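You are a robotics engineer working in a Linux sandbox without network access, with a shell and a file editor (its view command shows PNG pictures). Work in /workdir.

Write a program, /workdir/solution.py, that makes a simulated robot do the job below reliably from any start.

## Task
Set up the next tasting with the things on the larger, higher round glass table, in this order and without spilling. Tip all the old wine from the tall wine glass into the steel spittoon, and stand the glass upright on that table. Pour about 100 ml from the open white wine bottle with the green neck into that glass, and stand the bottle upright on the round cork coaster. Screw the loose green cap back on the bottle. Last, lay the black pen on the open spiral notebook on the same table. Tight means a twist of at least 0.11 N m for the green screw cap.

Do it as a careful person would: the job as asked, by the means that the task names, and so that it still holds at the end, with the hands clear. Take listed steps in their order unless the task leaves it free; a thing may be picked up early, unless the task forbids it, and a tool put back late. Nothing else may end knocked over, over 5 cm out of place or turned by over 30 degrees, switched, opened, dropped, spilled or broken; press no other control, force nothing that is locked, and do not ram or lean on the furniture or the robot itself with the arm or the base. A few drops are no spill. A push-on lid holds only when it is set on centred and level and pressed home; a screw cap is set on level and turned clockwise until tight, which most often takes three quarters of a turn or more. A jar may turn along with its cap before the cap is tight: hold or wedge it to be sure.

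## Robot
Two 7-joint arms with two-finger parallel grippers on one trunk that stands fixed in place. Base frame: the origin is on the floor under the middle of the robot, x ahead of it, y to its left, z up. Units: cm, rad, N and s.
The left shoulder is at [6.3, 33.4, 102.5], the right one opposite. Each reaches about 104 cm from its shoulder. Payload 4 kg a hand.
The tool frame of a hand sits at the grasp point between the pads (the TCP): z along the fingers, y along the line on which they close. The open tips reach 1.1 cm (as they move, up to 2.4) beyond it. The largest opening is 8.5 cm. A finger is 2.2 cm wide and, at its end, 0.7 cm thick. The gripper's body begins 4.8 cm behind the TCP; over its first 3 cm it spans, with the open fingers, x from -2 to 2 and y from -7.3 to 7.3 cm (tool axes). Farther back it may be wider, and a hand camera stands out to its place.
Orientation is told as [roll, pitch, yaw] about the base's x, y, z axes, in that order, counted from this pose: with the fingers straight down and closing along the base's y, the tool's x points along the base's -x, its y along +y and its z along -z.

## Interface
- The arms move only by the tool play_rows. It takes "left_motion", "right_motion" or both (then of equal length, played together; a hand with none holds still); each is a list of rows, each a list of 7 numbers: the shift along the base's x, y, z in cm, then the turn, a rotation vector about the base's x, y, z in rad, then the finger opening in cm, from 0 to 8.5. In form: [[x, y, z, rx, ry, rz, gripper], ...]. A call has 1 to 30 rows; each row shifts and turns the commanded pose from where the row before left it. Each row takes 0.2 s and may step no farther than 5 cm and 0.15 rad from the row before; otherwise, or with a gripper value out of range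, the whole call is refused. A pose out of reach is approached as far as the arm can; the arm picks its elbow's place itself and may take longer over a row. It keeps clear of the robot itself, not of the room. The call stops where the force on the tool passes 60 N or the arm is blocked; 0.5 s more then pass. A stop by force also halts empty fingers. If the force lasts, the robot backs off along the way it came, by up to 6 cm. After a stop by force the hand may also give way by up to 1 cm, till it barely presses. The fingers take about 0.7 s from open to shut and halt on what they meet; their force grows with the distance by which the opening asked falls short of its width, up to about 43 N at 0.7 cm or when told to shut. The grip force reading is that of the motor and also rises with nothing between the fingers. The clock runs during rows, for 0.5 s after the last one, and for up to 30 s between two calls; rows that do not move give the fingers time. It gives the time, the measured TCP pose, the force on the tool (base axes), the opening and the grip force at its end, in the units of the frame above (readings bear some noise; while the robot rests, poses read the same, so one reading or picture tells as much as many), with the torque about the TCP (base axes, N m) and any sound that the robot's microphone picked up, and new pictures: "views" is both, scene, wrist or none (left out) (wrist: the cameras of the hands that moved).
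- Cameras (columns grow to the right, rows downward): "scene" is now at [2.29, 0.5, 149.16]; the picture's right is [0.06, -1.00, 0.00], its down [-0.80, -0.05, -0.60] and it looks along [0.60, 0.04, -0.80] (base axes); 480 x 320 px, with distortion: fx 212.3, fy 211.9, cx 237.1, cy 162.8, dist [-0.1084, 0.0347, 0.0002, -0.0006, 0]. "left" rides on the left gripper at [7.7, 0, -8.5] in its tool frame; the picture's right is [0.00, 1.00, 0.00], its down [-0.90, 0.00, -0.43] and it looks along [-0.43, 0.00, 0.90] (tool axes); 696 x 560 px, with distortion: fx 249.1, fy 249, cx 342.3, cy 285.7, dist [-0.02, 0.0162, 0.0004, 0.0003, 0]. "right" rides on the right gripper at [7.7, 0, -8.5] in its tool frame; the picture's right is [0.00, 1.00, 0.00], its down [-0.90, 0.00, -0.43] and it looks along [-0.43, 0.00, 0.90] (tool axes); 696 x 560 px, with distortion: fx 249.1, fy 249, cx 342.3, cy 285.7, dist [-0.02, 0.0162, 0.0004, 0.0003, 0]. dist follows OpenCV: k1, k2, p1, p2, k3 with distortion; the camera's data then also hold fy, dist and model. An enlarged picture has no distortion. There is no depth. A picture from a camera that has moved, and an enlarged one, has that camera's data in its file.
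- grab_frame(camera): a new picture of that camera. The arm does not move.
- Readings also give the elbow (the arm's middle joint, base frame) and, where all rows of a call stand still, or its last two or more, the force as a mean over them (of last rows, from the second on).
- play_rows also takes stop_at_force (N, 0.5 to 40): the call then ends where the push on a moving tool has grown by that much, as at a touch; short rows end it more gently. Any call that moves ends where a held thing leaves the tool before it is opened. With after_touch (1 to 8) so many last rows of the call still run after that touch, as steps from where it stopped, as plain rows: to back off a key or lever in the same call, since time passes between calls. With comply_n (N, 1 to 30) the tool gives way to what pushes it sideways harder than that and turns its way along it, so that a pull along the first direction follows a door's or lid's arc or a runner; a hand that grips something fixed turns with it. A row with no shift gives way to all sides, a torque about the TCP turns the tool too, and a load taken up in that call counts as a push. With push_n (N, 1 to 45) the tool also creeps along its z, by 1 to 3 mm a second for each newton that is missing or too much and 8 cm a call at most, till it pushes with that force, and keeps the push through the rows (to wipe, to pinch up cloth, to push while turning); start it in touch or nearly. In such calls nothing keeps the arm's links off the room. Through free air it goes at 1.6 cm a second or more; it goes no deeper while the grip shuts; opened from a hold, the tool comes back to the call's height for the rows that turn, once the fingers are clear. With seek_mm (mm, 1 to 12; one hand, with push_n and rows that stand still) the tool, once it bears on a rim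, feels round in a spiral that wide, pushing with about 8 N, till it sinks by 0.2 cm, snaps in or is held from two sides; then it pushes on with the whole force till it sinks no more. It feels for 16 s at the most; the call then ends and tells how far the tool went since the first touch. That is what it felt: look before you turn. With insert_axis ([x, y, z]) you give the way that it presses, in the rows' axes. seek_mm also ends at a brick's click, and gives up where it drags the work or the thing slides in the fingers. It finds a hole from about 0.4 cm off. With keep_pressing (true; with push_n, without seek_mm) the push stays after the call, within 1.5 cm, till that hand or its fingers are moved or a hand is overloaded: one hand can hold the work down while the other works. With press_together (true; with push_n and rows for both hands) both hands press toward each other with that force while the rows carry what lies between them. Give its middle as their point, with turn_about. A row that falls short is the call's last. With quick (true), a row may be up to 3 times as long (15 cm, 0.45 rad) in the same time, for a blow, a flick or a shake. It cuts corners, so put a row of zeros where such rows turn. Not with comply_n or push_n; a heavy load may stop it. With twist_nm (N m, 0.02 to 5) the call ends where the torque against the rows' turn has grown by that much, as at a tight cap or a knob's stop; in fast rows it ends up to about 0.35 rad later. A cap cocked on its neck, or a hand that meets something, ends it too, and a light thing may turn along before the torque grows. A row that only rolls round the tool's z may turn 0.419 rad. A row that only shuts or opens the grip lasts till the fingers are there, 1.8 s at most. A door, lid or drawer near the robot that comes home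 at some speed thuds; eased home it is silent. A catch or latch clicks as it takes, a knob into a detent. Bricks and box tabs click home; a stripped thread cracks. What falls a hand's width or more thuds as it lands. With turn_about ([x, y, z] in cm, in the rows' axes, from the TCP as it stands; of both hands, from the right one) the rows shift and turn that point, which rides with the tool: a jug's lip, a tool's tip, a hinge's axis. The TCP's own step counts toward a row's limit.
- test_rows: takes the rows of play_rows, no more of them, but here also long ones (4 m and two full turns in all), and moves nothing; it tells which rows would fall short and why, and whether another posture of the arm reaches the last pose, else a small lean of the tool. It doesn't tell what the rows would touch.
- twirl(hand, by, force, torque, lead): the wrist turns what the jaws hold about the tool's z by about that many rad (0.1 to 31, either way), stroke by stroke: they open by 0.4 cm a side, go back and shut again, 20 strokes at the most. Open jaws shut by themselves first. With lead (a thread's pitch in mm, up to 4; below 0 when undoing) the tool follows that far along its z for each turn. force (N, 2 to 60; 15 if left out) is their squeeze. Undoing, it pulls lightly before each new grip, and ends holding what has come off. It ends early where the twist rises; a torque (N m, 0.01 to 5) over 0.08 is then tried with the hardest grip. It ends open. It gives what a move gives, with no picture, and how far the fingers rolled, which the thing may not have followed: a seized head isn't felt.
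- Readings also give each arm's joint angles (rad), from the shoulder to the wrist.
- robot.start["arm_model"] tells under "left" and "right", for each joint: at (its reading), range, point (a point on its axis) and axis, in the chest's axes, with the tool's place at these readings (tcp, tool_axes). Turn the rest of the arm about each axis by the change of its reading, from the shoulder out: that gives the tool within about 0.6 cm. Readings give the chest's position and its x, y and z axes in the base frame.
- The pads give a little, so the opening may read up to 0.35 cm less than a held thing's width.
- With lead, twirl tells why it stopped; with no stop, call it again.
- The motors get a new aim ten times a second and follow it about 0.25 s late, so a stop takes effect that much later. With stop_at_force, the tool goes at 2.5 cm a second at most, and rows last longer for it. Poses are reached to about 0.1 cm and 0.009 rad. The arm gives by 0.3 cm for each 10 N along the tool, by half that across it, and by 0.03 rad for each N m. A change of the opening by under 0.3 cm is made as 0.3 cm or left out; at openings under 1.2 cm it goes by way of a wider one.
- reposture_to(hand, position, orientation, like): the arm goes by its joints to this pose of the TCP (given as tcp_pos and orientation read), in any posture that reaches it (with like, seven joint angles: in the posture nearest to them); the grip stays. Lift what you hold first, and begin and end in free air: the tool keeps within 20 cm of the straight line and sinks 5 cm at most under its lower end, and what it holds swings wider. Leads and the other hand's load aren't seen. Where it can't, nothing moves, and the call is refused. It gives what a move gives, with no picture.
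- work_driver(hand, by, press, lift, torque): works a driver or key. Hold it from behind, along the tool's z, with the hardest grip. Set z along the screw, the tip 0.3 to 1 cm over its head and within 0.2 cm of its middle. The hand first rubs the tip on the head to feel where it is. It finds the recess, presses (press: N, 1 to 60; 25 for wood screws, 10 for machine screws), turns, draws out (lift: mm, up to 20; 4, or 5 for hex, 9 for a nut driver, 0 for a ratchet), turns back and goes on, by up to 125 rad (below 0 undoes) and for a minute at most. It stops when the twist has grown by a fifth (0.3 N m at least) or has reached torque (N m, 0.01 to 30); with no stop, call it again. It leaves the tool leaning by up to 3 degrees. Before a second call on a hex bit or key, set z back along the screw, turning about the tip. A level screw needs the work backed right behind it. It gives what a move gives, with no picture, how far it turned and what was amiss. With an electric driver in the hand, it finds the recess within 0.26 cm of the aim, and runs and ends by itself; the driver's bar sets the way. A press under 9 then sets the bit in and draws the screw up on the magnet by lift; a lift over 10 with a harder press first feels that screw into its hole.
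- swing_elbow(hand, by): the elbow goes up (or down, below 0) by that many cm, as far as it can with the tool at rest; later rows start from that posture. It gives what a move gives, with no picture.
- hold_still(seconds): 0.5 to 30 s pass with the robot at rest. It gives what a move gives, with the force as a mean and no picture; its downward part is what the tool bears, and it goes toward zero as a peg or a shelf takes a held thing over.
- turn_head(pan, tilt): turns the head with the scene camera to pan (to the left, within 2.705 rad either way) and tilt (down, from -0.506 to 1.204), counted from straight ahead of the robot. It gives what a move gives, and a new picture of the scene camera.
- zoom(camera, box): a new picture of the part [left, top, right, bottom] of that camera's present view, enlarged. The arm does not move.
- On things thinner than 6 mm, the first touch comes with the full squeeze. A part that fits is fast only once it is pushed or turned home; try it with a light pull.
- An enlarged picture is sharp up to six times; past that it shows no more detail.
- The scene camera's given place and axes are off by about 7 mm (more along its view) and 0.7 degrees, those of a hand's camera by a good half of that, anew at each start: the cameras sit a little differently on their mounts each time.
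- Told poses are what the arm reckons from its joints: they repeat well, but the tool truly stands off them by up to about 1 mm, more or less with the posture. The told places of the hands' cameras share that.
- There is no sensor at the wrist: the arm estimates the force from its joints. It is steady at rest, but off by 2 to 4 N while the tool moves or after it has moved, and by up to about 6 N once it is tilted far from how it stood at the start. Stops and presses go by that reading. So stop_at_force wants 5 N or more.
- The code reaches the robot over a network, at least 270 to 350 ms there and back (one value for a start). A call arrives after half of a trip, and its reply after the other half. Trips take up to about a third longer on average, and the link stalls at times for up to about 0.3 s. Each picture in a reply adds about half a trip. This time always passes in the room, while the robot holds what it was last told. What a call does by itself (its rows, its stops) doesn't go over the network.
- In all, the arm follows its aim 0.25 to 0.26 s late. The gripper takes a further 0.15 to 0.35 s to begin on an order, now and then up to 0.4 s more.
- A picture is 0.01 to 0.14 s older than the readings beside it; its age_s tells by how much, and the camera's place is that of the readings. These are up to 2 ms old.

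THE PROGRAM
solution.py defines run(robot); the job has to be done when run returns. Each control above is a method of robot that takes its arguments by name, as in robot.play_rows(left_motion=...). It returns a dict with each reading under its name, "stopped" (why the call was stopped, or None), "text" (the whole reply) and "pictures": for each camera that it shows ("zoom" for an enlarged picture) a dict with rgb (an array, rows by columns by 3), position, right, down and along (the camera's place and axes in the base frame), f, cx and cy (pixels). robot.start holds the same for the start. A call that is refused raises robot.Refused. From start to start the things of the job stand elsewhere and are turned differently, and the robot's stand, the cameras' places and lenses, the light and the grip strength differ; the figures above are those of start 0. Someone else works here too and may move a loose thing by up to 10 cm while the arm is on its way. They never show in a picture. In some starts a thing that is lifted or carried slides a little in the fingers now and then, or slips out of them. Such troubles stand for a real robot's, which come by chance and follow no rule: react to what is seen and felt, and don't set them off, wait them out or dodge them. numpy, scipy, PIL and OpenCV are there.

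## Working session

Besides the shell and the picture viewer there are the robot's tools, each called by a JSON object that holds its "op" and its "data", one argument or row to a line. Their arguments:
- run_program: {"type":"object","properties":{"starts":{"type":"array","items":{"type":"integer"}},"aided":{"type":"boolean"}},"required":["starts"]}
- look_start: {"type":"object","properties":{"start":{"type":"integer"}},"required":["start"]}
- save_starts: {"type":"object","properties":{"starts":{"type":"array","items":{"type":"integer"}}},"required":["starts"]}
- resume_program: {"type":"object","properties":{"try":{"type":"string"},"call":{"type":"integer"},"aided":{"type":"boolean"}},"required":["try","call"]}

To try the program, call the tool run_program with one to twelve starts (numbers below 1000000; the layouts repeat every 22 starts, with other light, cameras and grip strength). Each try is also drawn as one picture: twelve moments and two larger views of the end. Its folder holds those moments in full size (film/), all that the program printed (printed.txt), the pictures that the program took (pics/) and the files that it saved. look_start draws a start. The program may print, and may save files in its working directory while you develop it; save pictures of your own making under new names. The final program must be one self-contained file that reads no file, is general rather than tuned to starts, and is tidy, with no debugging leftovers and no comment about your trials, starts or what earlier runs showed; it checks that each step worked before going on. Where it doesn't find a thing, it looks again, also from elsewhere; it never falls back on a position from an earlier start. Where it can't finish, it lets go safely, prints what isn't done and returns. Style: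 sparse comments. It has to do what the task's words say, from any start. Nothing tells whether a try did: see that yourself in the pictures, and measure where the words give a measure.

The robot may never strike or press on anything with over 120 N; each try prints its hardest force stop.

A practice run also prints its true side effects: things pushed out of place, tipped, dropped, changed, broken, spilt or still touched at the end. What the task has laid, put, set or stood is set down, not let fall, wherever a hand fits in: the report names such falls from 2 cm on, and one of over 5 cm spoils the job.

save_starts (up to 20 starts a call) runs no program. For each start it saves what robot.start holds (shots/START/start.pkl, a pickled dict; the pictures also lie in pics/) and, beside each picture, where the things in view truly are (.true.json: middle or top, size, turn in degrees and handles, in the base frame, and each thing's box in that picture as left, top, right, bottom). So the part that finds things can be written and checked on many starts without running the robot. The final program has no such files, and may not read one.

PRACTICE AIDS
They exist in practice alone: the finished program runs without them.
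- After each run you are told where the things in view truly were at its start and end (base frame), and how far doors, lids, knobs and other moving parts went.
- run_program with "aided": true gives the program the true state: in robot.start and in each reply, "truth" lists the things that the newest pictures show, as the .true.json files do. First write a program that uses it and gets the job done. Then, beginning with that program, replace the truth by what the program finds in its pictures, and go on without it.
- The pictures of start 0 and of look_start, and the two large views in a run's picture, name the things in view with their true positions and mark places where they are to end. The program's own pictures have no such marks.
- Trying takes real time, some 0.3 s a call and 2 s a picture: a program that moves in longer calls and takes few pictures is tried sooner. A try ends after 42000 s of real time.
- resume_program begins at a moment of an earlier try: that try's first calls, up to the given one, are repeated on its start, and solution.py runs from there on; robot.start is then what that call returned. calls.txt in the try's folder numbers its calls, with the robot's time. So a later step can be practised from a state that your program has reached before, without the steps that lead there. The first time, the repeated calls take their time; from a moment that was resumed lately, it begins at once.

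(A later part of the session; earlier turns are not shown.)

```bash
cd /workdir; wc -l dev/src/*.py; ls runs | tail -20
```

```text
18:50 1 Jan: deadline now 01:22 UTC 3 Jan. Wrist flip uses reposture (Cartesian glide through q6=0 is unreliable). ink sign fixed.
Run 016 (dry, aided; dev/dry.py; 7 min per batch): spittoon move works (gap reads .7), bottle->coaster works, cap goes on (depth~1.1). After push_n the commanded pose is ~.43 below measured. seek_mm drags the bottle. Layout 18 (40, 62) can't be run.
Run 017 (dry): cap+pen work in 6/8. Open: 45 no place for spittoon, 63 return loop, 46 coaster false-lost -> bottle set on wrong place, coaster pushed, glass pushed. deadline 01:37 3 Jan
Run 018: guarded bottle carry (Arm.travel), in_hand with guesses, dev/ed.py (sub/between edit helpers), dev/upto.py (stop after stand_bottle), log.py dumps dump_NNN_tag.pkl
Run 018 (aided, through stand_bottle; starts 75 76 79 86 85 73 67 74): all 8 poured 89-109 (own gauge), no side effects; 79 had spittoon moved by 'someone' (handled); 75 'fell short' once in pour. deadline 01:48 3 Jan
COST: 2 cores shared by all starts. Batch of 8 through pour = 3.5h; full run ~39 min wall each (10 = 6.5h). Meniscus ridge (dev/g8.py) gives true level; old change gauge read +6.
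  310 dev/src/10_head.py
  367 dev/src/20_arm.py
  120 dev/src/30_view.py
  220 dev/src/35_fit.py
  227 dev/src/40_scene.py
  166 dev/src/50_steps.py
  281 dev/src/60_job.py
  266 dev/src/70_finish.py
 1957 total
019_start22
019_start23
019_start24
019_start25
019_start29
019_start34
019_start36
019_start41
020_start22
020_start26
020_start27
020_start30
021_start22
021_start26
021_start27
021_start30
022_start108
022_start109
022_start89
022_start98
```

```bash
cd /workdir; cat dev/src/10_head.py dev/src/20_arm.py
```

```text
"""Sets up a wine tasting: empty the glass, pour 100 ml, cap the bottle, lay down the pen.

Lengths are in cm, poses are 4 x 4 matrices in the base frame.
"""
from collections import namedtuple
from itertools import product

import cv2
import numpy as np
from numpy.linalg import inv, norm
from scipy.spatial.transform import Rotation

HANDS = ('left', 'right')
CAMERAS = ('scene', *HANDS)
UP = np.array([0., 0., 1.])
TOOL_ZERO = np.diag([-1., 1., -1.])
OPEN, GIVE = 8.5, .03

TABLE_Z, TABLE_R = 66.0, 27.35
COASTER_R, COASTER_H = 5.0, 0.6
CAP_R, CAP_H = 1.58, 1.8
GLASS_H, FOOT_R, RIM_R = 22.9, 4.15, 2.8
BOTTLE_H, BOTTLE_R, NECK_R, MOUTH_R = 31.4, 3.65, 1.5, 1.35
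SLEEVE = (26.5, 30.1)
SPITTOON_H, SPITTOON_R, SPITTOON_FOOT_R = 20.8, 6.15, 5.4
PEN_LENGTH, PEN_R = 14.0, 0.55
BOOK_SIZE, PAGE_H, COVER_H = (31.0, 21.0), 0.8, 0.4

# Upright things as stacked cylinders: radius, bottom, top.
SHAPES = {
    'glass': [(FOOT_R, 0, .5), (.7, .5, 9.5), (2.4, 9.5, 10.7), (4.3, 10.7, 15), (3.9, 15, 19), (3.4, 19, GLASS_H)],
    'bottle': [(BOTTLE_R, 0, 22.5), (3.1, 22.5, 24), (2.2, 24, 25.3), (1.6, 25.3, BOTTLE_H + .3)],
    'spittoon': [(r, 3.5 * i, 3.5 * (i + 1)) for i, r in enumerate((5.75, 6, 6.15, 6.25, 6.35, 6.35))],
    'cap': [(CAP_R, 0, CAP_H)],
    'coaster': [(COASTER_R, 0, COASTER_H)],
}
# Inside of the wine glass: height, radius.
BOWL = np.array([(9.6, 0), (9.75, .7), (10.5, 1.9), (11.3, 3.2), (11.9, 3.85), (12.6, 4.15), (13.2, 4.17),
                 (14, 4.1), (GLASS_H, 2.7)])
LEVELS = np.arange(BOWL[0, 0], 15, .02)
RADII = np.interp(LEVELS, *BOWL.T)
VOLUMES = np.cumsum(np.pi * RADII ** 2 * .02)
# Cylinders to keep out of (x, y, radius, bottom, top): the robot's stand, and the furniture round the table.
STAND = [(0, 0, 8, 0, 160), (-983.5, 0, 1000, 0, 74.5)]
FURNITURE = [(-6, 52, 5.5, 0, 87), (7, 53, 5, 0, 73), (1038, 0, 1000, 0, 115), (0, -1075, 1000, 0, 95)]
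# How far a camera's given place (cm) and axes (rad) may be off, and how sharply a thing's edges are defined.
MOUNT_ERROR = {name: (.6 if name in HANDS else 1) * np.array([.4, .4, .7, .009, .009, .009]) for name in CAMERAS}
EDGE_ERROR = {'table': .08, 'spittoon': .12, 'glass': .07, 'notebook': .2}
# How far a fit may shift (cm) and turn (rad) the things that do not just slide about.
FREEDOM = {'spittoon': (3, 3, .5, .1, .1, 0), 'pen': (3, 3, 0, 0, 0, .3), 'notebook': (3, 3, 0, 0, 0, .3)}
# The same in the fingers (tool frame), then first guesses: slides along the thing, and pivots (degrees) in the jaws.
PLAY = {'bottle': ((1.5, .2, .5, 0, .1, .02), (0, -2.5, -5), (0, -12, 12)),
        'glass': ((1, .15, .4, 0, .08, .02), (0, -1.5, 2.5), (0, -12, 12)),
        'cap': ((.5, .5, .2, 0, 0, 0), (0,), (0,))}
# The share of a thing's outline that must show as edges for it to count as seen.
SUPPORT = {'spittoon': .45, 'bottle': .5, 'coaster': .5, 'notebook': .5, 'glass': .33, 'cap': .45, 'pen': .3}
# Places to look from, beside the table's middle: ahead, outward, up, and the camera's side.
VANTAGES = [(-9, 21, 45, 50), (3, 14, 43, 10), (-20, 16, 43, 110)]
# The opening with which the fingers come to a thing, and the one that they read when they hold it.
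GRASPS = {'glass': (4.5, .6), 'bottle': (OPEN, 7.15), 'cap': (5.2, 3.15), 'pen': (2.6, 1.05), 'spittoon': (3., .7)}
GLASS_GRASP, BOTTLE_GRASP, CAP_GRASP = 6.3, 12., 2.7
HOVER, BACK_OFF = 3.5, 9.
# How far out from the shoulder an arm holds the bottle without sagging.
BOTTLE_REACH = 76.
# Pouring: ml wanted and by how much less will do, the bottle's range of tilt, and how long the wine runs on (s).
MEASURE, SHORTFALL = 100., 11.
FIRST_TILT, LAST_TILT, POUR_LAG = 72., 97., 1.
TABLE_COLOUR = np.array([135., 168., 180.])


class Trouble(Exception):
    """A step went wrong in a way that another attempt may mend."""


class GiveUp(Exception):
    """The job cannot be finished."""


# ---------------------------------------------------------------- geometry

def unit(v):
    v = np.asarray(v, float)
    return v / norm(v, axis=-1, keepdims=True)


def heading(degrees):
    a = np.radians(degrees)
    return np.stack([np.cos(a), np.sin(a), 0 * a], -1)


def bearing(v):
    return float(np.degrees(np.arctan2(v[1], v[0])))


def at(xy, z):
    return np.array([xy[0], xy[1], z], float)


def apart(a, b):
    return float(np.hypot(a[0] - b[0], a[1] - b[1]))


def spun(vector):
    return Rotation.from_rotvec(vector).as_matrix()


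def turn(axis, degrees):
    return spun(unit(axis) * np.radians(degrees))


def pose(position, axes=np.eye(3)):
    m = np.eye(4)
    m[:3, :3], m[:3, 3] = axes, position
    return m


def shifted(m, by):
    return pose(m[:3, 3] + by, m[:3, :3])


def rolled(m, degrees):
    return m @ pose((0, 0, 0), turn(UP, degrees))


def carry(m, points):
    return np.asarray(points) @ m[:3, :3].T + m[:3, 3]


def axes_along(z, x):
    z = unit(z)
    x = unit(x - z * (x @ z))
    return np.column_stack([x, np.cross(z, x), z])


def level_hand(yaw):
    """Fingers level and pointing along yaw, camera on top."""
    return axes_along(heading(yaw), UP)


def hanging_hand(yaw):
    """Fingers down, camera on the side of yaw."""
    return axes_along(-UP, heading(yaw))


def euler(axes):
    m = axes @ TOOL_ZERO
    yaw = np.arctan2(m[1, 0], m[0, 0])
    m = turn(UP, -np.degrees(yaw)) @ m
    return [float(np.arctan2(-m[1, 2], m[1, 1])), float(np.arctan2(-m[2, 0], m[0, 0])), float(yaw)]


def difference(a, b):
    return b[:3, 3] - a[:3, 3], Rotation.from_matrix(b[:3, :3] @ a[:3, :3].T).as_rotvec()


def trace(keys, step=2.0, swing=0.12):
    """Evenly spaced poses along straight legs between the key poses."""
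    out = [keys[0][None]]
    for a, b in zip(keys, keys[1:]):
        shift, spin = difference(a, b)
        n = int(np.ceil(max(norm(shift) / step, norm(spin) / swing, 1)))
        t = np.arange(1, n + 1)[:, None] / n
        leg = np.tile(a, (n, 1, 1))
        leg[:, :3, 3] += t * shift
        leg[:, :3, :3] = spun(t * spin) @ a[:3, :3]
        out.append(leg)
    return np.concatenate(out)


def eased(steps):
    """Shares of a way that is so many full steps long, with shorter steps at both ends."""
    n = max(1, int(np.ceil(steps)) + (2 if steps > 1 else 0))
    speed = np.minimum(3, np.minimum(np.arange(1, n + 1), np.arange(n, 0, -1)))
    return np.cumsum(speed) / speed.sum()


def fingertip(gap):
    return 2.42 - 1.32 * (gap / OPEN) ** 2.7


def hand_balls(gap):
    """Gripper, cameras and wrist as balls (x, y, z, radius) in the tool frame."""
    tip, y, bend = fingertip(gap), gap / 2, .67 - .8 * gap / OPEN
    pivot = np.array([y + 2.7, tip - 5.1])
    knuckle = np.array([3.06 + 3.18 * np.cos(bend), -8.3 + 3.18 * np.sin(bend)])
    balls = [(0, 0, -10, 3.9), (0, 0, -13.5, 4.1), (0, 0, -17, 4.3), (0, 0, -21, 4.3), (0, 0, -25, 4.5),
             (0, 0, -30, 5.4), (8.2, 0, -9.6, 2.9), (5, 0, -11, 1.6), (6.3, 0, -16.3, 2.1)]
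    for s in (-1, 1):
        balls += [(x, s * (y + .35), tip - z, .5) for x in (-.65, .65) for z in (.5, 1.6)]
        balls += [(0, s * (y + .9), tip - 3.1, 1.15), (0, s * 1.6, -7.6, 2.3), (6.3, s * 2.9, -16.3, 2)]
        balls += [(x, s * (y + .8), tip - 5, 1.1) for x in (-.9, .9)]
        balls += [(0, s * p[0], p[1], 1.35) for p in (pivot, (pivot + knuckle) / 2, knuckle)]
    return np.array(balls, float)


def shape_balls(name):
    """A thing as balls in its own frame, whose origin is the middle of its foot."""
    def ring(r, z, size, n):
        return [(*(r * heading(a))[:2], z, size) for a in np.arange(n) * 360 / n]
    if name == 'glass':
        balls = ring(FOOT_R - .3, .3, .4, 14) + ring(RIM_R - .3, GLASS_H - .4, .45, 12) + ring(2.8, 12.7, 1.55, 10)
        balls += [(0, 0, 14.5, 4.1), (0, 0, 17, 3.7), (0, 0, 19.5, 3.3), (0, 0, 10.5, 1.3)]
    elif name == 'bottle':
        balls = ring(2.7, .9, 1, 8) + [(0, 0, z, 3.7) for z in np.arange(3.6, 22, 2.2)]
        balls += [(0, 0, 24, 2.1)] + [(0, 0, z, 1.55) for z in (26, 27.3, 28.6, 29.9)] + ring(.9, 31, .5, 6)
    elif name == 'spittoon':
        balls = ring(4.5, 1, 1.1, 12) + ring(5.4, 19.9, 1.1, 14) + [(0, 0, z, 5.8 + z / 26) for z in (6, 9, 12, 14.5)]
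    elif name == 'pen':
        balls = [(x, 0, PEN_R, .7) for x in np.linspace(-6.5, 6.5, 10)]
    else:
        balls = [(0, 0, CAP_H / 2, CAP_R)]
    return np.array(balls, float)


def place_balls(poses, balls):
    centres = np.einsum('...ij,bj->...bi', poses[..., :3, :3], balls[:, :3]) + poses[..., None, :3, 3]
    return np.concatenate([centres, np.broadcast_to(balls[:, 3:], centres.shape[:-1] + (1,))], -1)


def lowest(m, balls):
    placed = place_balls(m, balls)
    return float((placed[:, 2] - placed[:, 3]).min())


def to_cylinders(balls, cylinders):
    """Least gap between the balls on the last axis but one and upright cylinders."""
    if not len(cylinders):
        return np.full(balls.shape[:-2], 99.)
    x, y, z, size = (balls[..., i, None].astype(np.float32) for i in range(4))
    cx, cy, r, bottom, top = np.asarray(cylinders, np.float32).T
    out, over = np.sqrt((x - cx) ** 2 + (y - cy) ** 2) - r, np.maximum(bottom - z, z - top)
    outside = np.sqrt(np.maximum(out, 0) ** 2 + np.maximum(over, 0) ** 2)
    return (outside + np.minimum(np.maximum(out, over), 0) - size).min((-1, -2))


def to_balls(balls, others):
    a, b = balls[..., :3], others[:, :3]
    squares = (a * a).sum(-1)[..., None] + (b * b).sum(-1) - 2 * a @ b.T
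    return (np.sqrt(np.maximum(squares, 0)) - balls[..., 3:] - others[:, 3]).min((-1, -2))


class Linkage:
    """An arm's kinematics, for many postures at once."""

    def __init__(self, model, chest):
        self.zero = np.array(model['at'])
        self.low, self.high = np.array(model['range']).T
        self.points, self.axes = carry(chest, model['point']), unit(model['axis']) @ chest[:3, :3].T
        self.tool = chest @ pose(model['tcp'], Rotation.from_matrix(np.transpose(model['tool_axes'])).as_matrix())
        self.cross = np.array([np.cross(np.eye(3), a) for a in self.axes])

    def forward(self, q):
        """Tool poses, and a point on each joint's axis with that axis."""
        d = (q - self.zero)[..., None, None]
        turns = np.eye(3) + np.sin(d) * self.cross + (1 - np.cos(d)) * (self.cross @ self.cross)
        rot, shift = np.tile(np.eye(3), (len(q), 1, 1)), np.zeros((len(q), 3))
        points, axes = np.empty((len(q), 7, 3)), np.empty((len(q), 7, 3))
        for i in range(7):
            points[:, i], axes[:, i] = rot @ self.points[i] + shift, rot @ self.axes[i]
            rot = rot @ turns[:, i]
            shift = points[:, i] - rot @ self.points[i]
        tool = np.tile(np.eye(4), (len(q), 1, 1))
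        tool[:, :3, :3], tool[:, :3, 3] = rot @ self.tool[:3, :3], rot @ self.tool[:3, 3] + shift
        return tool, points, axes

    def approach(self, q, goals):
        """One least-motion step toward the goals, as the arm takes it; also the error before it, in m and rad."""
        tool, points, axes = self.forward(q)
        jac = np.concatenate([np.cross(axes, tool[:, None, :3, 3] - points) / 100, axes], 2)
        spin = Rotation.from_matrix(goals[:, :3, :3] @ tool[:, :3, :3].transpose(0, 2, 1)).as_rotvec()
        error = np.concatenate([(goals[:, :3, 3] - tool[:, :3, 3]) / 100, spin], 1)
        free = np.ones_like(q)
        for _ in range(2):
            part = jac * free[..., None]
            dq = (part @ np.linalg.solve(part.transpose(0, 2, 1) @ part + 2e-5 * np.eye(6), error[..., None]))[..., 0]
            stuck = (q <= self.low) & (dq < 0) | (q >= self.high) & (dq > 0)
            if not stuck.any():
                break
            free[stuck] = 0
        dq *= np.minimum(1, .3 / np.abs(dq).max(1, keepdims=True).clip(1e-9))
        return np.clip(q + dq, self.low, self.high), norm(error, axis=1)

    def follow(self, q, paths):
        """Postures along each path, and the error left at each pose."""
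        n = max(len(p) for p in paths)
        goals = np.array([p[np.minimum(np.arange(n), len(p) - 1)] for p in paths])
        q = np.tile(q, (len(paths), 1))
        postures, errors = np.empty((len(paths), n, 7)), np.empty((len(paths), n))
        for k in range(n):
            for _ in range(3):
                q, errors[:, k] = self.approach(q, goals[:, k])
            postures[:, k] = q
        return postures, errors

    def spare_reach(self, poses):
        """How much farther from the shoulder the wrist could be at each of the tool's poses."""
        shoulder, elbow, wrist = self.points[1::2]
        wrists = poses[:, :3] @ np.linalg.solve(self.tool, np.append(wrist, 1))
        return norm(elbow - shoulder) + norm(wrist - elbow) - norm(wrists - shoulder, axis=1)

    def lever(self, poses):
        return norm(poses[..., :2, 3] - self.points[1, :2], axis=-1)

    def limb_balls(self, q):
        points = self.forward(q)[1]
        shoulder, elbow, wrist = points[:, 1], points[:, 3], points[:, 5]
        centres = [shoulder + t * (elbow - shoulder) for t in np.linspace(0, 1, 7)]
        centres += [elbow + t * (wrist - elbow) for t in np.linspace(.2, .8, 4)]
        centres = np.stack(centres, 1)
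        return np.concatenate([centres, np.full(centres.shape[:2] + (1,), 5.4)], 2)
# ---------------------------------------------------------------- arms

# Postures high above the table's side, alike for both arms, and one on the way between them.
HANGING = np.array([0, .3, 0, 1.35, 0, 1.49, 0])
LEVEL = np.array([-.8, .55, 0, 2.3, 1.7, -1.55, 0])
BETWEEN = np.array([-.4, .2, 0, 1.75, .85, -.05, 0])

# A stretch of motion: key poses, finger gap, balls of what is held (tool frame), and things that it may touch.
Leg = namedtuple('Leg', 'keys gap load skip', defaults=(None, ()))
Option = namedtuple('Option', 'legs cost tag', defaults=(0., None))


class Link:
    """The robot, with its latest readings."""

    def __init__(self, robot):
        self.robot, self.readings = robot, robot.start

    def __call__(self, control, **arguments):
        try:
            reply = getattr(self.robot, control)(**arguments)
        except self.robot.Refused as refusal:
            raise Trouble(f'{control} was refused: {refusal}') from refusal
        if 'left_tcp_pos' in reply:
            self.readings = reply
        return reply

    def now(self):
        return float(self.readings['time_s'])


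class Arm:
    def __init__(self, link, name):
        start = link.robot.start
        self.link, self.name = link, name
        self.side = 1 if name == 'left' else -1
        chest = pose(start['chest position'], np.transpose(start['chest axes']))
        self.linkage = Linkage(start['arm_model'][name], chest)
        self.aim, self.gap = self.pose, OPEN
        self.held, self.grip, self.width, self.burden = None, None, 0., 0.

    def reading(self, key):
        return np.array(self.link.readings[f'{self.name}_{key}'])

    @property
    def pose(self):
        axes = Rotation.from_euler('xyz', self.reading('orientation')).as_matrix()
        return pose(self.reading('tcp_pos'), axes @ TOOL_ZERO)
< truncated lines 359-374 >
...2])

    @property
    def span(self):
        return self.width if self.held else self.gap

    @property
    def load(self):
        return place_balls(self.grip, shape_balls(self.held)) if self.held else None

    def balls(self, without=None):
        parts = [hand_balls(min(self.opening, OPEN))] + ([] if self.held in (None, without) else [self.load])
        return np.vstack([place_balls(self.pose, np.vstack(parts)), self.linkage.limb_balls(self.joints[None])[0]])

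    def holding(self, place):
        """The tool pose that brings the held thing to that place."""
        return place @ inv(self.grip)

    def rows(self, poses):
        return [[float(v) for v in np.concatenate(difference(a, b))] + [float(self.gap)]
                for a, b in zip([self.aim, *poses], poses)]

    def play(self, poses, **options):
        """One row for each pose. Returns whether a force or twist stop that was asked for ended it."""
        for i in range(0, len(poses), 30):
            part = poses[i:i + 30]
            stopped = self.link('play_rows', **{f'{self.name}_motion': self.rows(part)}, **options)['stopped']
            self.aim = part[-1]
            if 'push_n' in options:
                self.aim = self.pose @ pose(options['push_n'] * GIVE * UP)
            elif self.astray() and not stopped:
                self.wait(.7)
                stopped = 'it fell short' if self.astray() else None
            if stopped:
                self.aim = self.pose
                if 'as was asked' in stopped:
                    return True
                raise Trouble(f'the {self.name} arm did not get there: {stopped}')
        return False

    def astray(self):
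        shift, spin = difference(self.pose, self.aim)
        return norm(shift) > (1.6 if self.held == 'bottle' else .9) or norm(spin) > .07

    def move(self, *keys, step=3.5, swing=.12):
        """Straight legs through the key poses, each eased in and out."""
        poses = []
        for a, b in zip([self.aim, *keys], keys):
            shift, spin = difference(a, b)
            length = max(norm(shift) / step, norm(spin) / swing)
            if length < 1e-3:
                continue
            leg = [pose(a[:3, 3] + t * shift, spun(t * spin) @ a[:3, :3]) for t in eased(length)]
            if len(poses) + len(leg) > 30:
                self.play(poses)
                poses = []
            poses += leg
        self.play(poses)

    def travel(self, keys):
        """Moves through the key poses; with the bottle slowly, so as to stop if it slides down onto something."""
        if self.held != 'bottle':
            return self.move(*keys)
        path, stops = list(trace([self.aim, *keys], 2, .08)[1:]), 0
        self.check_weight()
        while self.play(path, stop_at_force=6):
            self.check_weight()
            passed = np.argmin([norm(np.concatenate(difference(self.aim, p)) * np.repeat([1, 25], 3)) for p in path])
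            path, stops = path[passed + 1:] or path[-1:], stops + 1
            if stops > 8:
                raise Trouble(f'something is in the way of the {self.held}')
        self.check_weight()

    def check_weight(self):
        if self.weight < self.burden - 6.5:
            self.move(shifted(self.aim, HOVER * UP), step=1)
            self.burden = self.weight
            raise Trouble(f'the weight of the {self.held} was no longer on the hand')

    def feel(self, depths, force):
        """Creeps down through the depths until it touches something; returns whether it did."""
        return self.play([shifted(self.aim, -depth * UP) for depth in depths], stop_at_force=force)

    def fingers(self, gap):
        self.gap = gap
        self.link('play_rows', **{f'{self.name}_motion': self.rows([self.aim])})
        return self.opening

    def wait(self, seconds):
        self.link('hold_still', seconds=seconds)

    def can_play(self, keys):
        keys = keys if len(keys) <= 30 else [keys[int(i)] for i in np.linspace(0, len(keys) - 1, 30)]
        try:
            return 'every row is in reach' in self.link('test_rows', **{f'{self.name}_motion': self.rows(keys)})['text']
        except Trouble:
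            return True

    def posture_pose(self, q):
        return self.linkage.forward(q[None])[0][0]

    def posture_for(self, goal, seed):
        postures, errors = self.linkage.follow(seed, [trace([self.posture_pose(seed), goal, goal])])
        return postures[0, -1] if errors[0, -1] < .004 else None

    def take_posture(self, q):
        goal = self.posture_pose(q)
        reply = self.link('reposture_to', hand=self.name, position=goal[:3, 3].tolist(),
                          orientation=euler(goal[:3, :3]), like=q.tolist())
        self.aim = self.pose
        if reply['stopped']:
            raise Trouble(f'the {self.name} arm was stopped: {reply["stopped"]}')


class Planner:
    """Picks motions that keep clear of everything and that the joints can follow."""

    def __init__(self, arms, scene):
        self.arms, self.scene = arms, scene
        self.random = np.random.default_rng(0)

    def partner(self, arm):
        return self.arms[HANDS[arm.name == 'left']]

    def other_arm(self, arm, skip):
        return np.array([[0, 0, -99., 0]]) if 'arm' in skip else self.partner(arm).balls()

    def gauge(self, arm, gap, load=None, skip=()):
        """A function that gives the clearance of the hand and its load at many poses."""
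        hand, other = hand_balls(gap), self.other_arm(arm, skip)
        tall = np.vstack([self.scene.cylinders(skip), self.scene.room(), (6, 33, 6, 0, 108), (6, -33, 6, 0, 108)])
        flat = self.scene.flat_cylinders(skip)
        balls = hand if load is None else np.vstack([hand, load])
        low = len(hand) if 'table' in skip else len(balls)

        def clearance(poses):
            placed = place_balls(poses, balls)
            gaps = np.minimum(to_cylinders(placed, tall), to_cylinders(placed[:, :low], flat) + .5)
            near = other[to_balls(other[:, None], place_balls(poses[::3], np.array([[0, 0, -12, 26.]]))[:, 0]) < 6]
            return np.minimum(gaps, to_balls(placed, near) - 2) if len(near) else gaps
        return clearance

    @staticmethod
    def crowding(gaps):
        return float((np.maximum(0, 3 - gaps) ** 2).sum() + 6 * max(0, 2 - gaps.min()) ** 2)

    def strain(self, arm, paths, skip=(), lead_in=None, seed=None):
        """What each path costs the joints; infinite where they cannot follow it or a limb hits something."""
        postures, errors = arm.linkage.follow(arm.joints if seed is None else seed, paths)
        solid = np.vstack([self.scene.cylinders(), self.scene.room(), self.scene.flat_cylinders()[:1]])
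        other, costs = self.other_arm(arm, skip), []
        for i, path in enumerate(paths):
            part = slice(lead_in[i] if lead_in else 0, len(path))
            q = postures[i, part]
            limbs = arm.linkage.limb_balls(q[::2])
            gap = min(to_cylinders(limbs, solid).min(), to_balls(limbs, other).min() - 2)
            margin = np.minimum(q - arm.linkage.low, arm.linkage.high - q)
            margin[:, 3] = np.minimum(margin[:, 3] + .1, q[:, 3] - .25)
            margin = np.minimum(margin.min(1), np.abs(q[:, 5]))
            bad = errors[i, part].max() > .004 or gap < .5
            costs.append(np.inf if bad else 400 * max(0, .25 - margin.min()) ** 2 + 2 * max(0, 4 - gap) ** 2)
        return np.array(costs)

    def rank(self, arm, options, enough=6, seed=None):
        """The options that can be done, coming from the present posture or from the seed; best first."""
        gauges, rated, start = {}, [], arm.aim if seed is None else arm.posture_pose(seed)
        for option in options:
            cost, paths = option.cost, []
            for leg in option.legs:
                key = (leg.gap, id(leg.load), leg.skip)
                if key not in gauges:
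                    gauges[key] = self.gauge(arm, *leg[1:])
                paths.append(trace(leg.keys, 1.5))
                gaps = gauges[key](paths[-1])
                cost += self.crowding(gaps) if gaps.min() >= .25 else np.inf
                if cost == np.inf:
                    break
            else:
                rated.append((cost, option, np.concatenate(paths)))
        rated.sort(key=lambda r: r[0])
        ranked = []
        for i in range(0, len(rated), 40):
            batch = rated[i:i + 40]
            if len(ranked) >= enough and batch[0][0] > ranked[enough - 1].cost:
                break
            leads = [trace([start, path[0]], 3, .2) for _, _, path in batch]
            strains = self.strain(arm, [np.concatenate([lead, r[2]]) for lead, r in zip(leads, batch)],
                                  batch[0][1].legs[0].skip, [len(lead) for lead in leads], seed)
            ranked += [r[1]._replace(cost=r[0] + s) for r, s in zip(batch, strains) if s < np.inf]
            ranked.sort(key=lambda o: o.cost)
        return ranked[:enough]

    def detour(self, arm, goal):
        """Random points on a way to the goal, and the share of the turn that is done at each."""
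        rnd = self.random
        a, b = arm.aim[:3, 3], goal[:3, 3]
        cruise = max(a[2], b[2]) + rnd.choice([0, rnd.uniform(0, 8), rnd.uniform(0, 40)])
        spread = rnd.choice([0, 3, 8])
        first, last = (at(p[:2] + rnd.normal(0, spread, 2), cruise if rnd.random() < .7 else rnd.uniform(p[2], cruise))
                       for p in (a, b))
        middle = at((first + last)[:2] / 2 + rnd.normal(0, rnd.choice([0, 6, 14]), 2), max(first[2], last[2]))
        aside = a + rnd.choice([0, 3, 6]) * heading(rnd.uniform(0, 360)) + rnd.uniform(0, 1.5) * UP
        inward = rnd.choice([0, rnd.uniform(0, 20)]) * unit(at(arm.linkage.points[1] - middle, 0))
        points = np.array([aside, first + inward / 2, middle + inward, last + inward / 2])
        return points, np.array([0, 0, rnd.choice([0, .5, .5, 1]), 1])

    def routes(self, arm, goal):
        """Ways to the goal that keep clear of everything, best first."""
        start = arm.aim
        clearance = self.gauge(arm, arm.span, arm.load)

        def room(poses):
            strength = BOTTLE_REACH + 3 - arm.linkage.lever(poses) if arm.held == 'bottle' else np.inf
            return np.minimum(np.minimum(clearance(poses), arm.linkage.spare_reach(poses)), strength)
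        ends = room(np.array([start, goal])) - .15
        if arm.linkage.spare_reach(goal[None])[0] < 0:
            return
        spin = difference(start, goal)[1]
        floor = (-np.inf, -np.inf, min(start[2, 3], goal[2, 3]) if arm.held else -np.inf)

        def rate(points, shares):
            keys = [start] + [pose(np.maximum(p, floor), spun(s * spin) @ start[:3, :3])
                              for p, s in zip(points, shares)] + [goal]
            path = trace(keys)
            gaps, steps = room(path), np.arange(len(path))
            least = np.minimum(1.5, np.minimum(ends[0] + .15 * steps, ends[1] + .15 * steps[::-1]))
            height = (path[:, 2, 3] - floor[2]).sum() if arm.held == 'spittoon' else 0
            cost = self.crowding(gaps) + len(path) / 2 + height + 1e4 * (gaps < least).any()
            return cost, points, shares, keys[1:], gaps.min()

        found = [rate([], [])]
        if found[0][4] > 3:
            yield [found[0][3]]
        found += [rate(*self.detour(arm, goal)) for _ in range(120)]
        for spread in (4, 2, 1):
            found.sort(key=lambda f: f[0])
            found += [rate(f[1] + self.random.normal(0, spread, (4, 3)) * (self.random.random((4, 1)) < .5), f[2])
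                      for f in found[:6] if len(f[1]) for _ in range(7)]
        found = sorted((f for f in found if f[0] < 1e4), key=lambda f: f[0])
        for i in range(0, len(found), 30):
            yield [f[3] for f in found[i:i + 30]]

    def go(self, arm, goal, then=()):
        """Moves to the goal so that the key poses in `then` can follow. Returns False, unmoved, if it finds no way."""
        for ways in self.routes(arm, goal):
            strains = self.strain(arm, [trace([arm.aim, *keys, *then]) for keys in ways])
            for i in np.argsort(strains + .3 * np.arange(len(ways)))[:2]:
                if strains[i] < np.inf and arm.can_play([*ways[i], *then]):
                    arm.travel(ways[i])
                    return True
        return False

    def begin(self, arm, options, what, rest=None):
        """Moves to the beginning of the best option, and returns that option.

        With a rest posture, it makes room with the other hand and comes by way of that posture if need be.
        """
        remedies = [lambda: None]
        if rest is not None:
            remedies = [lambda: self.ready(arm, rest), lambda: self.retreat(self.partner(arm)),
                        lambda: self.park(arm, rest)]
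        for remedy in remedies:
            remedy()
            for option in self.rank(arm, options):
                keys = [key for leg in option.legs for key in leg.keys]
                if self.go(arm, keys[0], keys[1:]):
                    return option
        raise Trouble(f'there is no clear way to {what}')

    def glide(self, arm, posture):
        """Moves the tool as it goes when the joints turn evenly. Returns False, unmoved, if that is not clear."""
        poses = arm.linkage.forward(np.linspace(arm.joints, posture, 300))[0]
        turns = Rotation.from_matrix(poses[1:, :3, :3] @ poses[:-1, :3, :3].transpose(0, 2, 1)).magnitude()
        length = np.cumsum(np.maximum(norm(np.diff(poses[:, :3, 3], axis=0), axis=1) / 3.8, turns / .12))
        path = poses[1:][np.searchsorted(length, eased(length[-1]) * length[-1] - 1e-9)]
        gaps = self.gauge(arm, arm.span, arm.load)(path)
        if (gaps < np.minimum(3, gaps[0] - .1)).any() or self.strain(arm, [path])[0] == np.inf:
            return False
        arm.play(path)
        return True

    def retreat(self, arm):
        """Takes the hand to the place of its rest posture, after rising first if things are in the way."""
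        here, there = arm.aim, arm.posture_pose(arm.rest)
        if max(norm(d) for d in difference(here, there)) < .1 or self.glide(arm, arm.rest):
            return
        for above in (pose(at(p[:2, 3], there[2, 3] + 4), here[:3, :3]) for p in (here, there)):
            if self.go(arm, above) and self.glide(arm, arm.rest):
                return
        if not self.go(arm, there) and arm.aim[2, 3] < there[2, 3]:
            raise Trouble(f'there is no clear way back for the {arm.name} hand')

    def park(self, arm, rest):
        """Takes the arm, elbow and all, to a rest posture."""
        self.retreat(arm)
        if arm.rest is not rest:
            arm.take_posture(BETWEEN)
        if np.abs(arm.joints - rest).max() > .2:
            arm.take_posture(rest)

    def ready(self, arm, rest):
        """Bends the wrist the way that it is bent in that rest posture."""
        if arm.rest is not rest:
            self.park(arm, rest)
```

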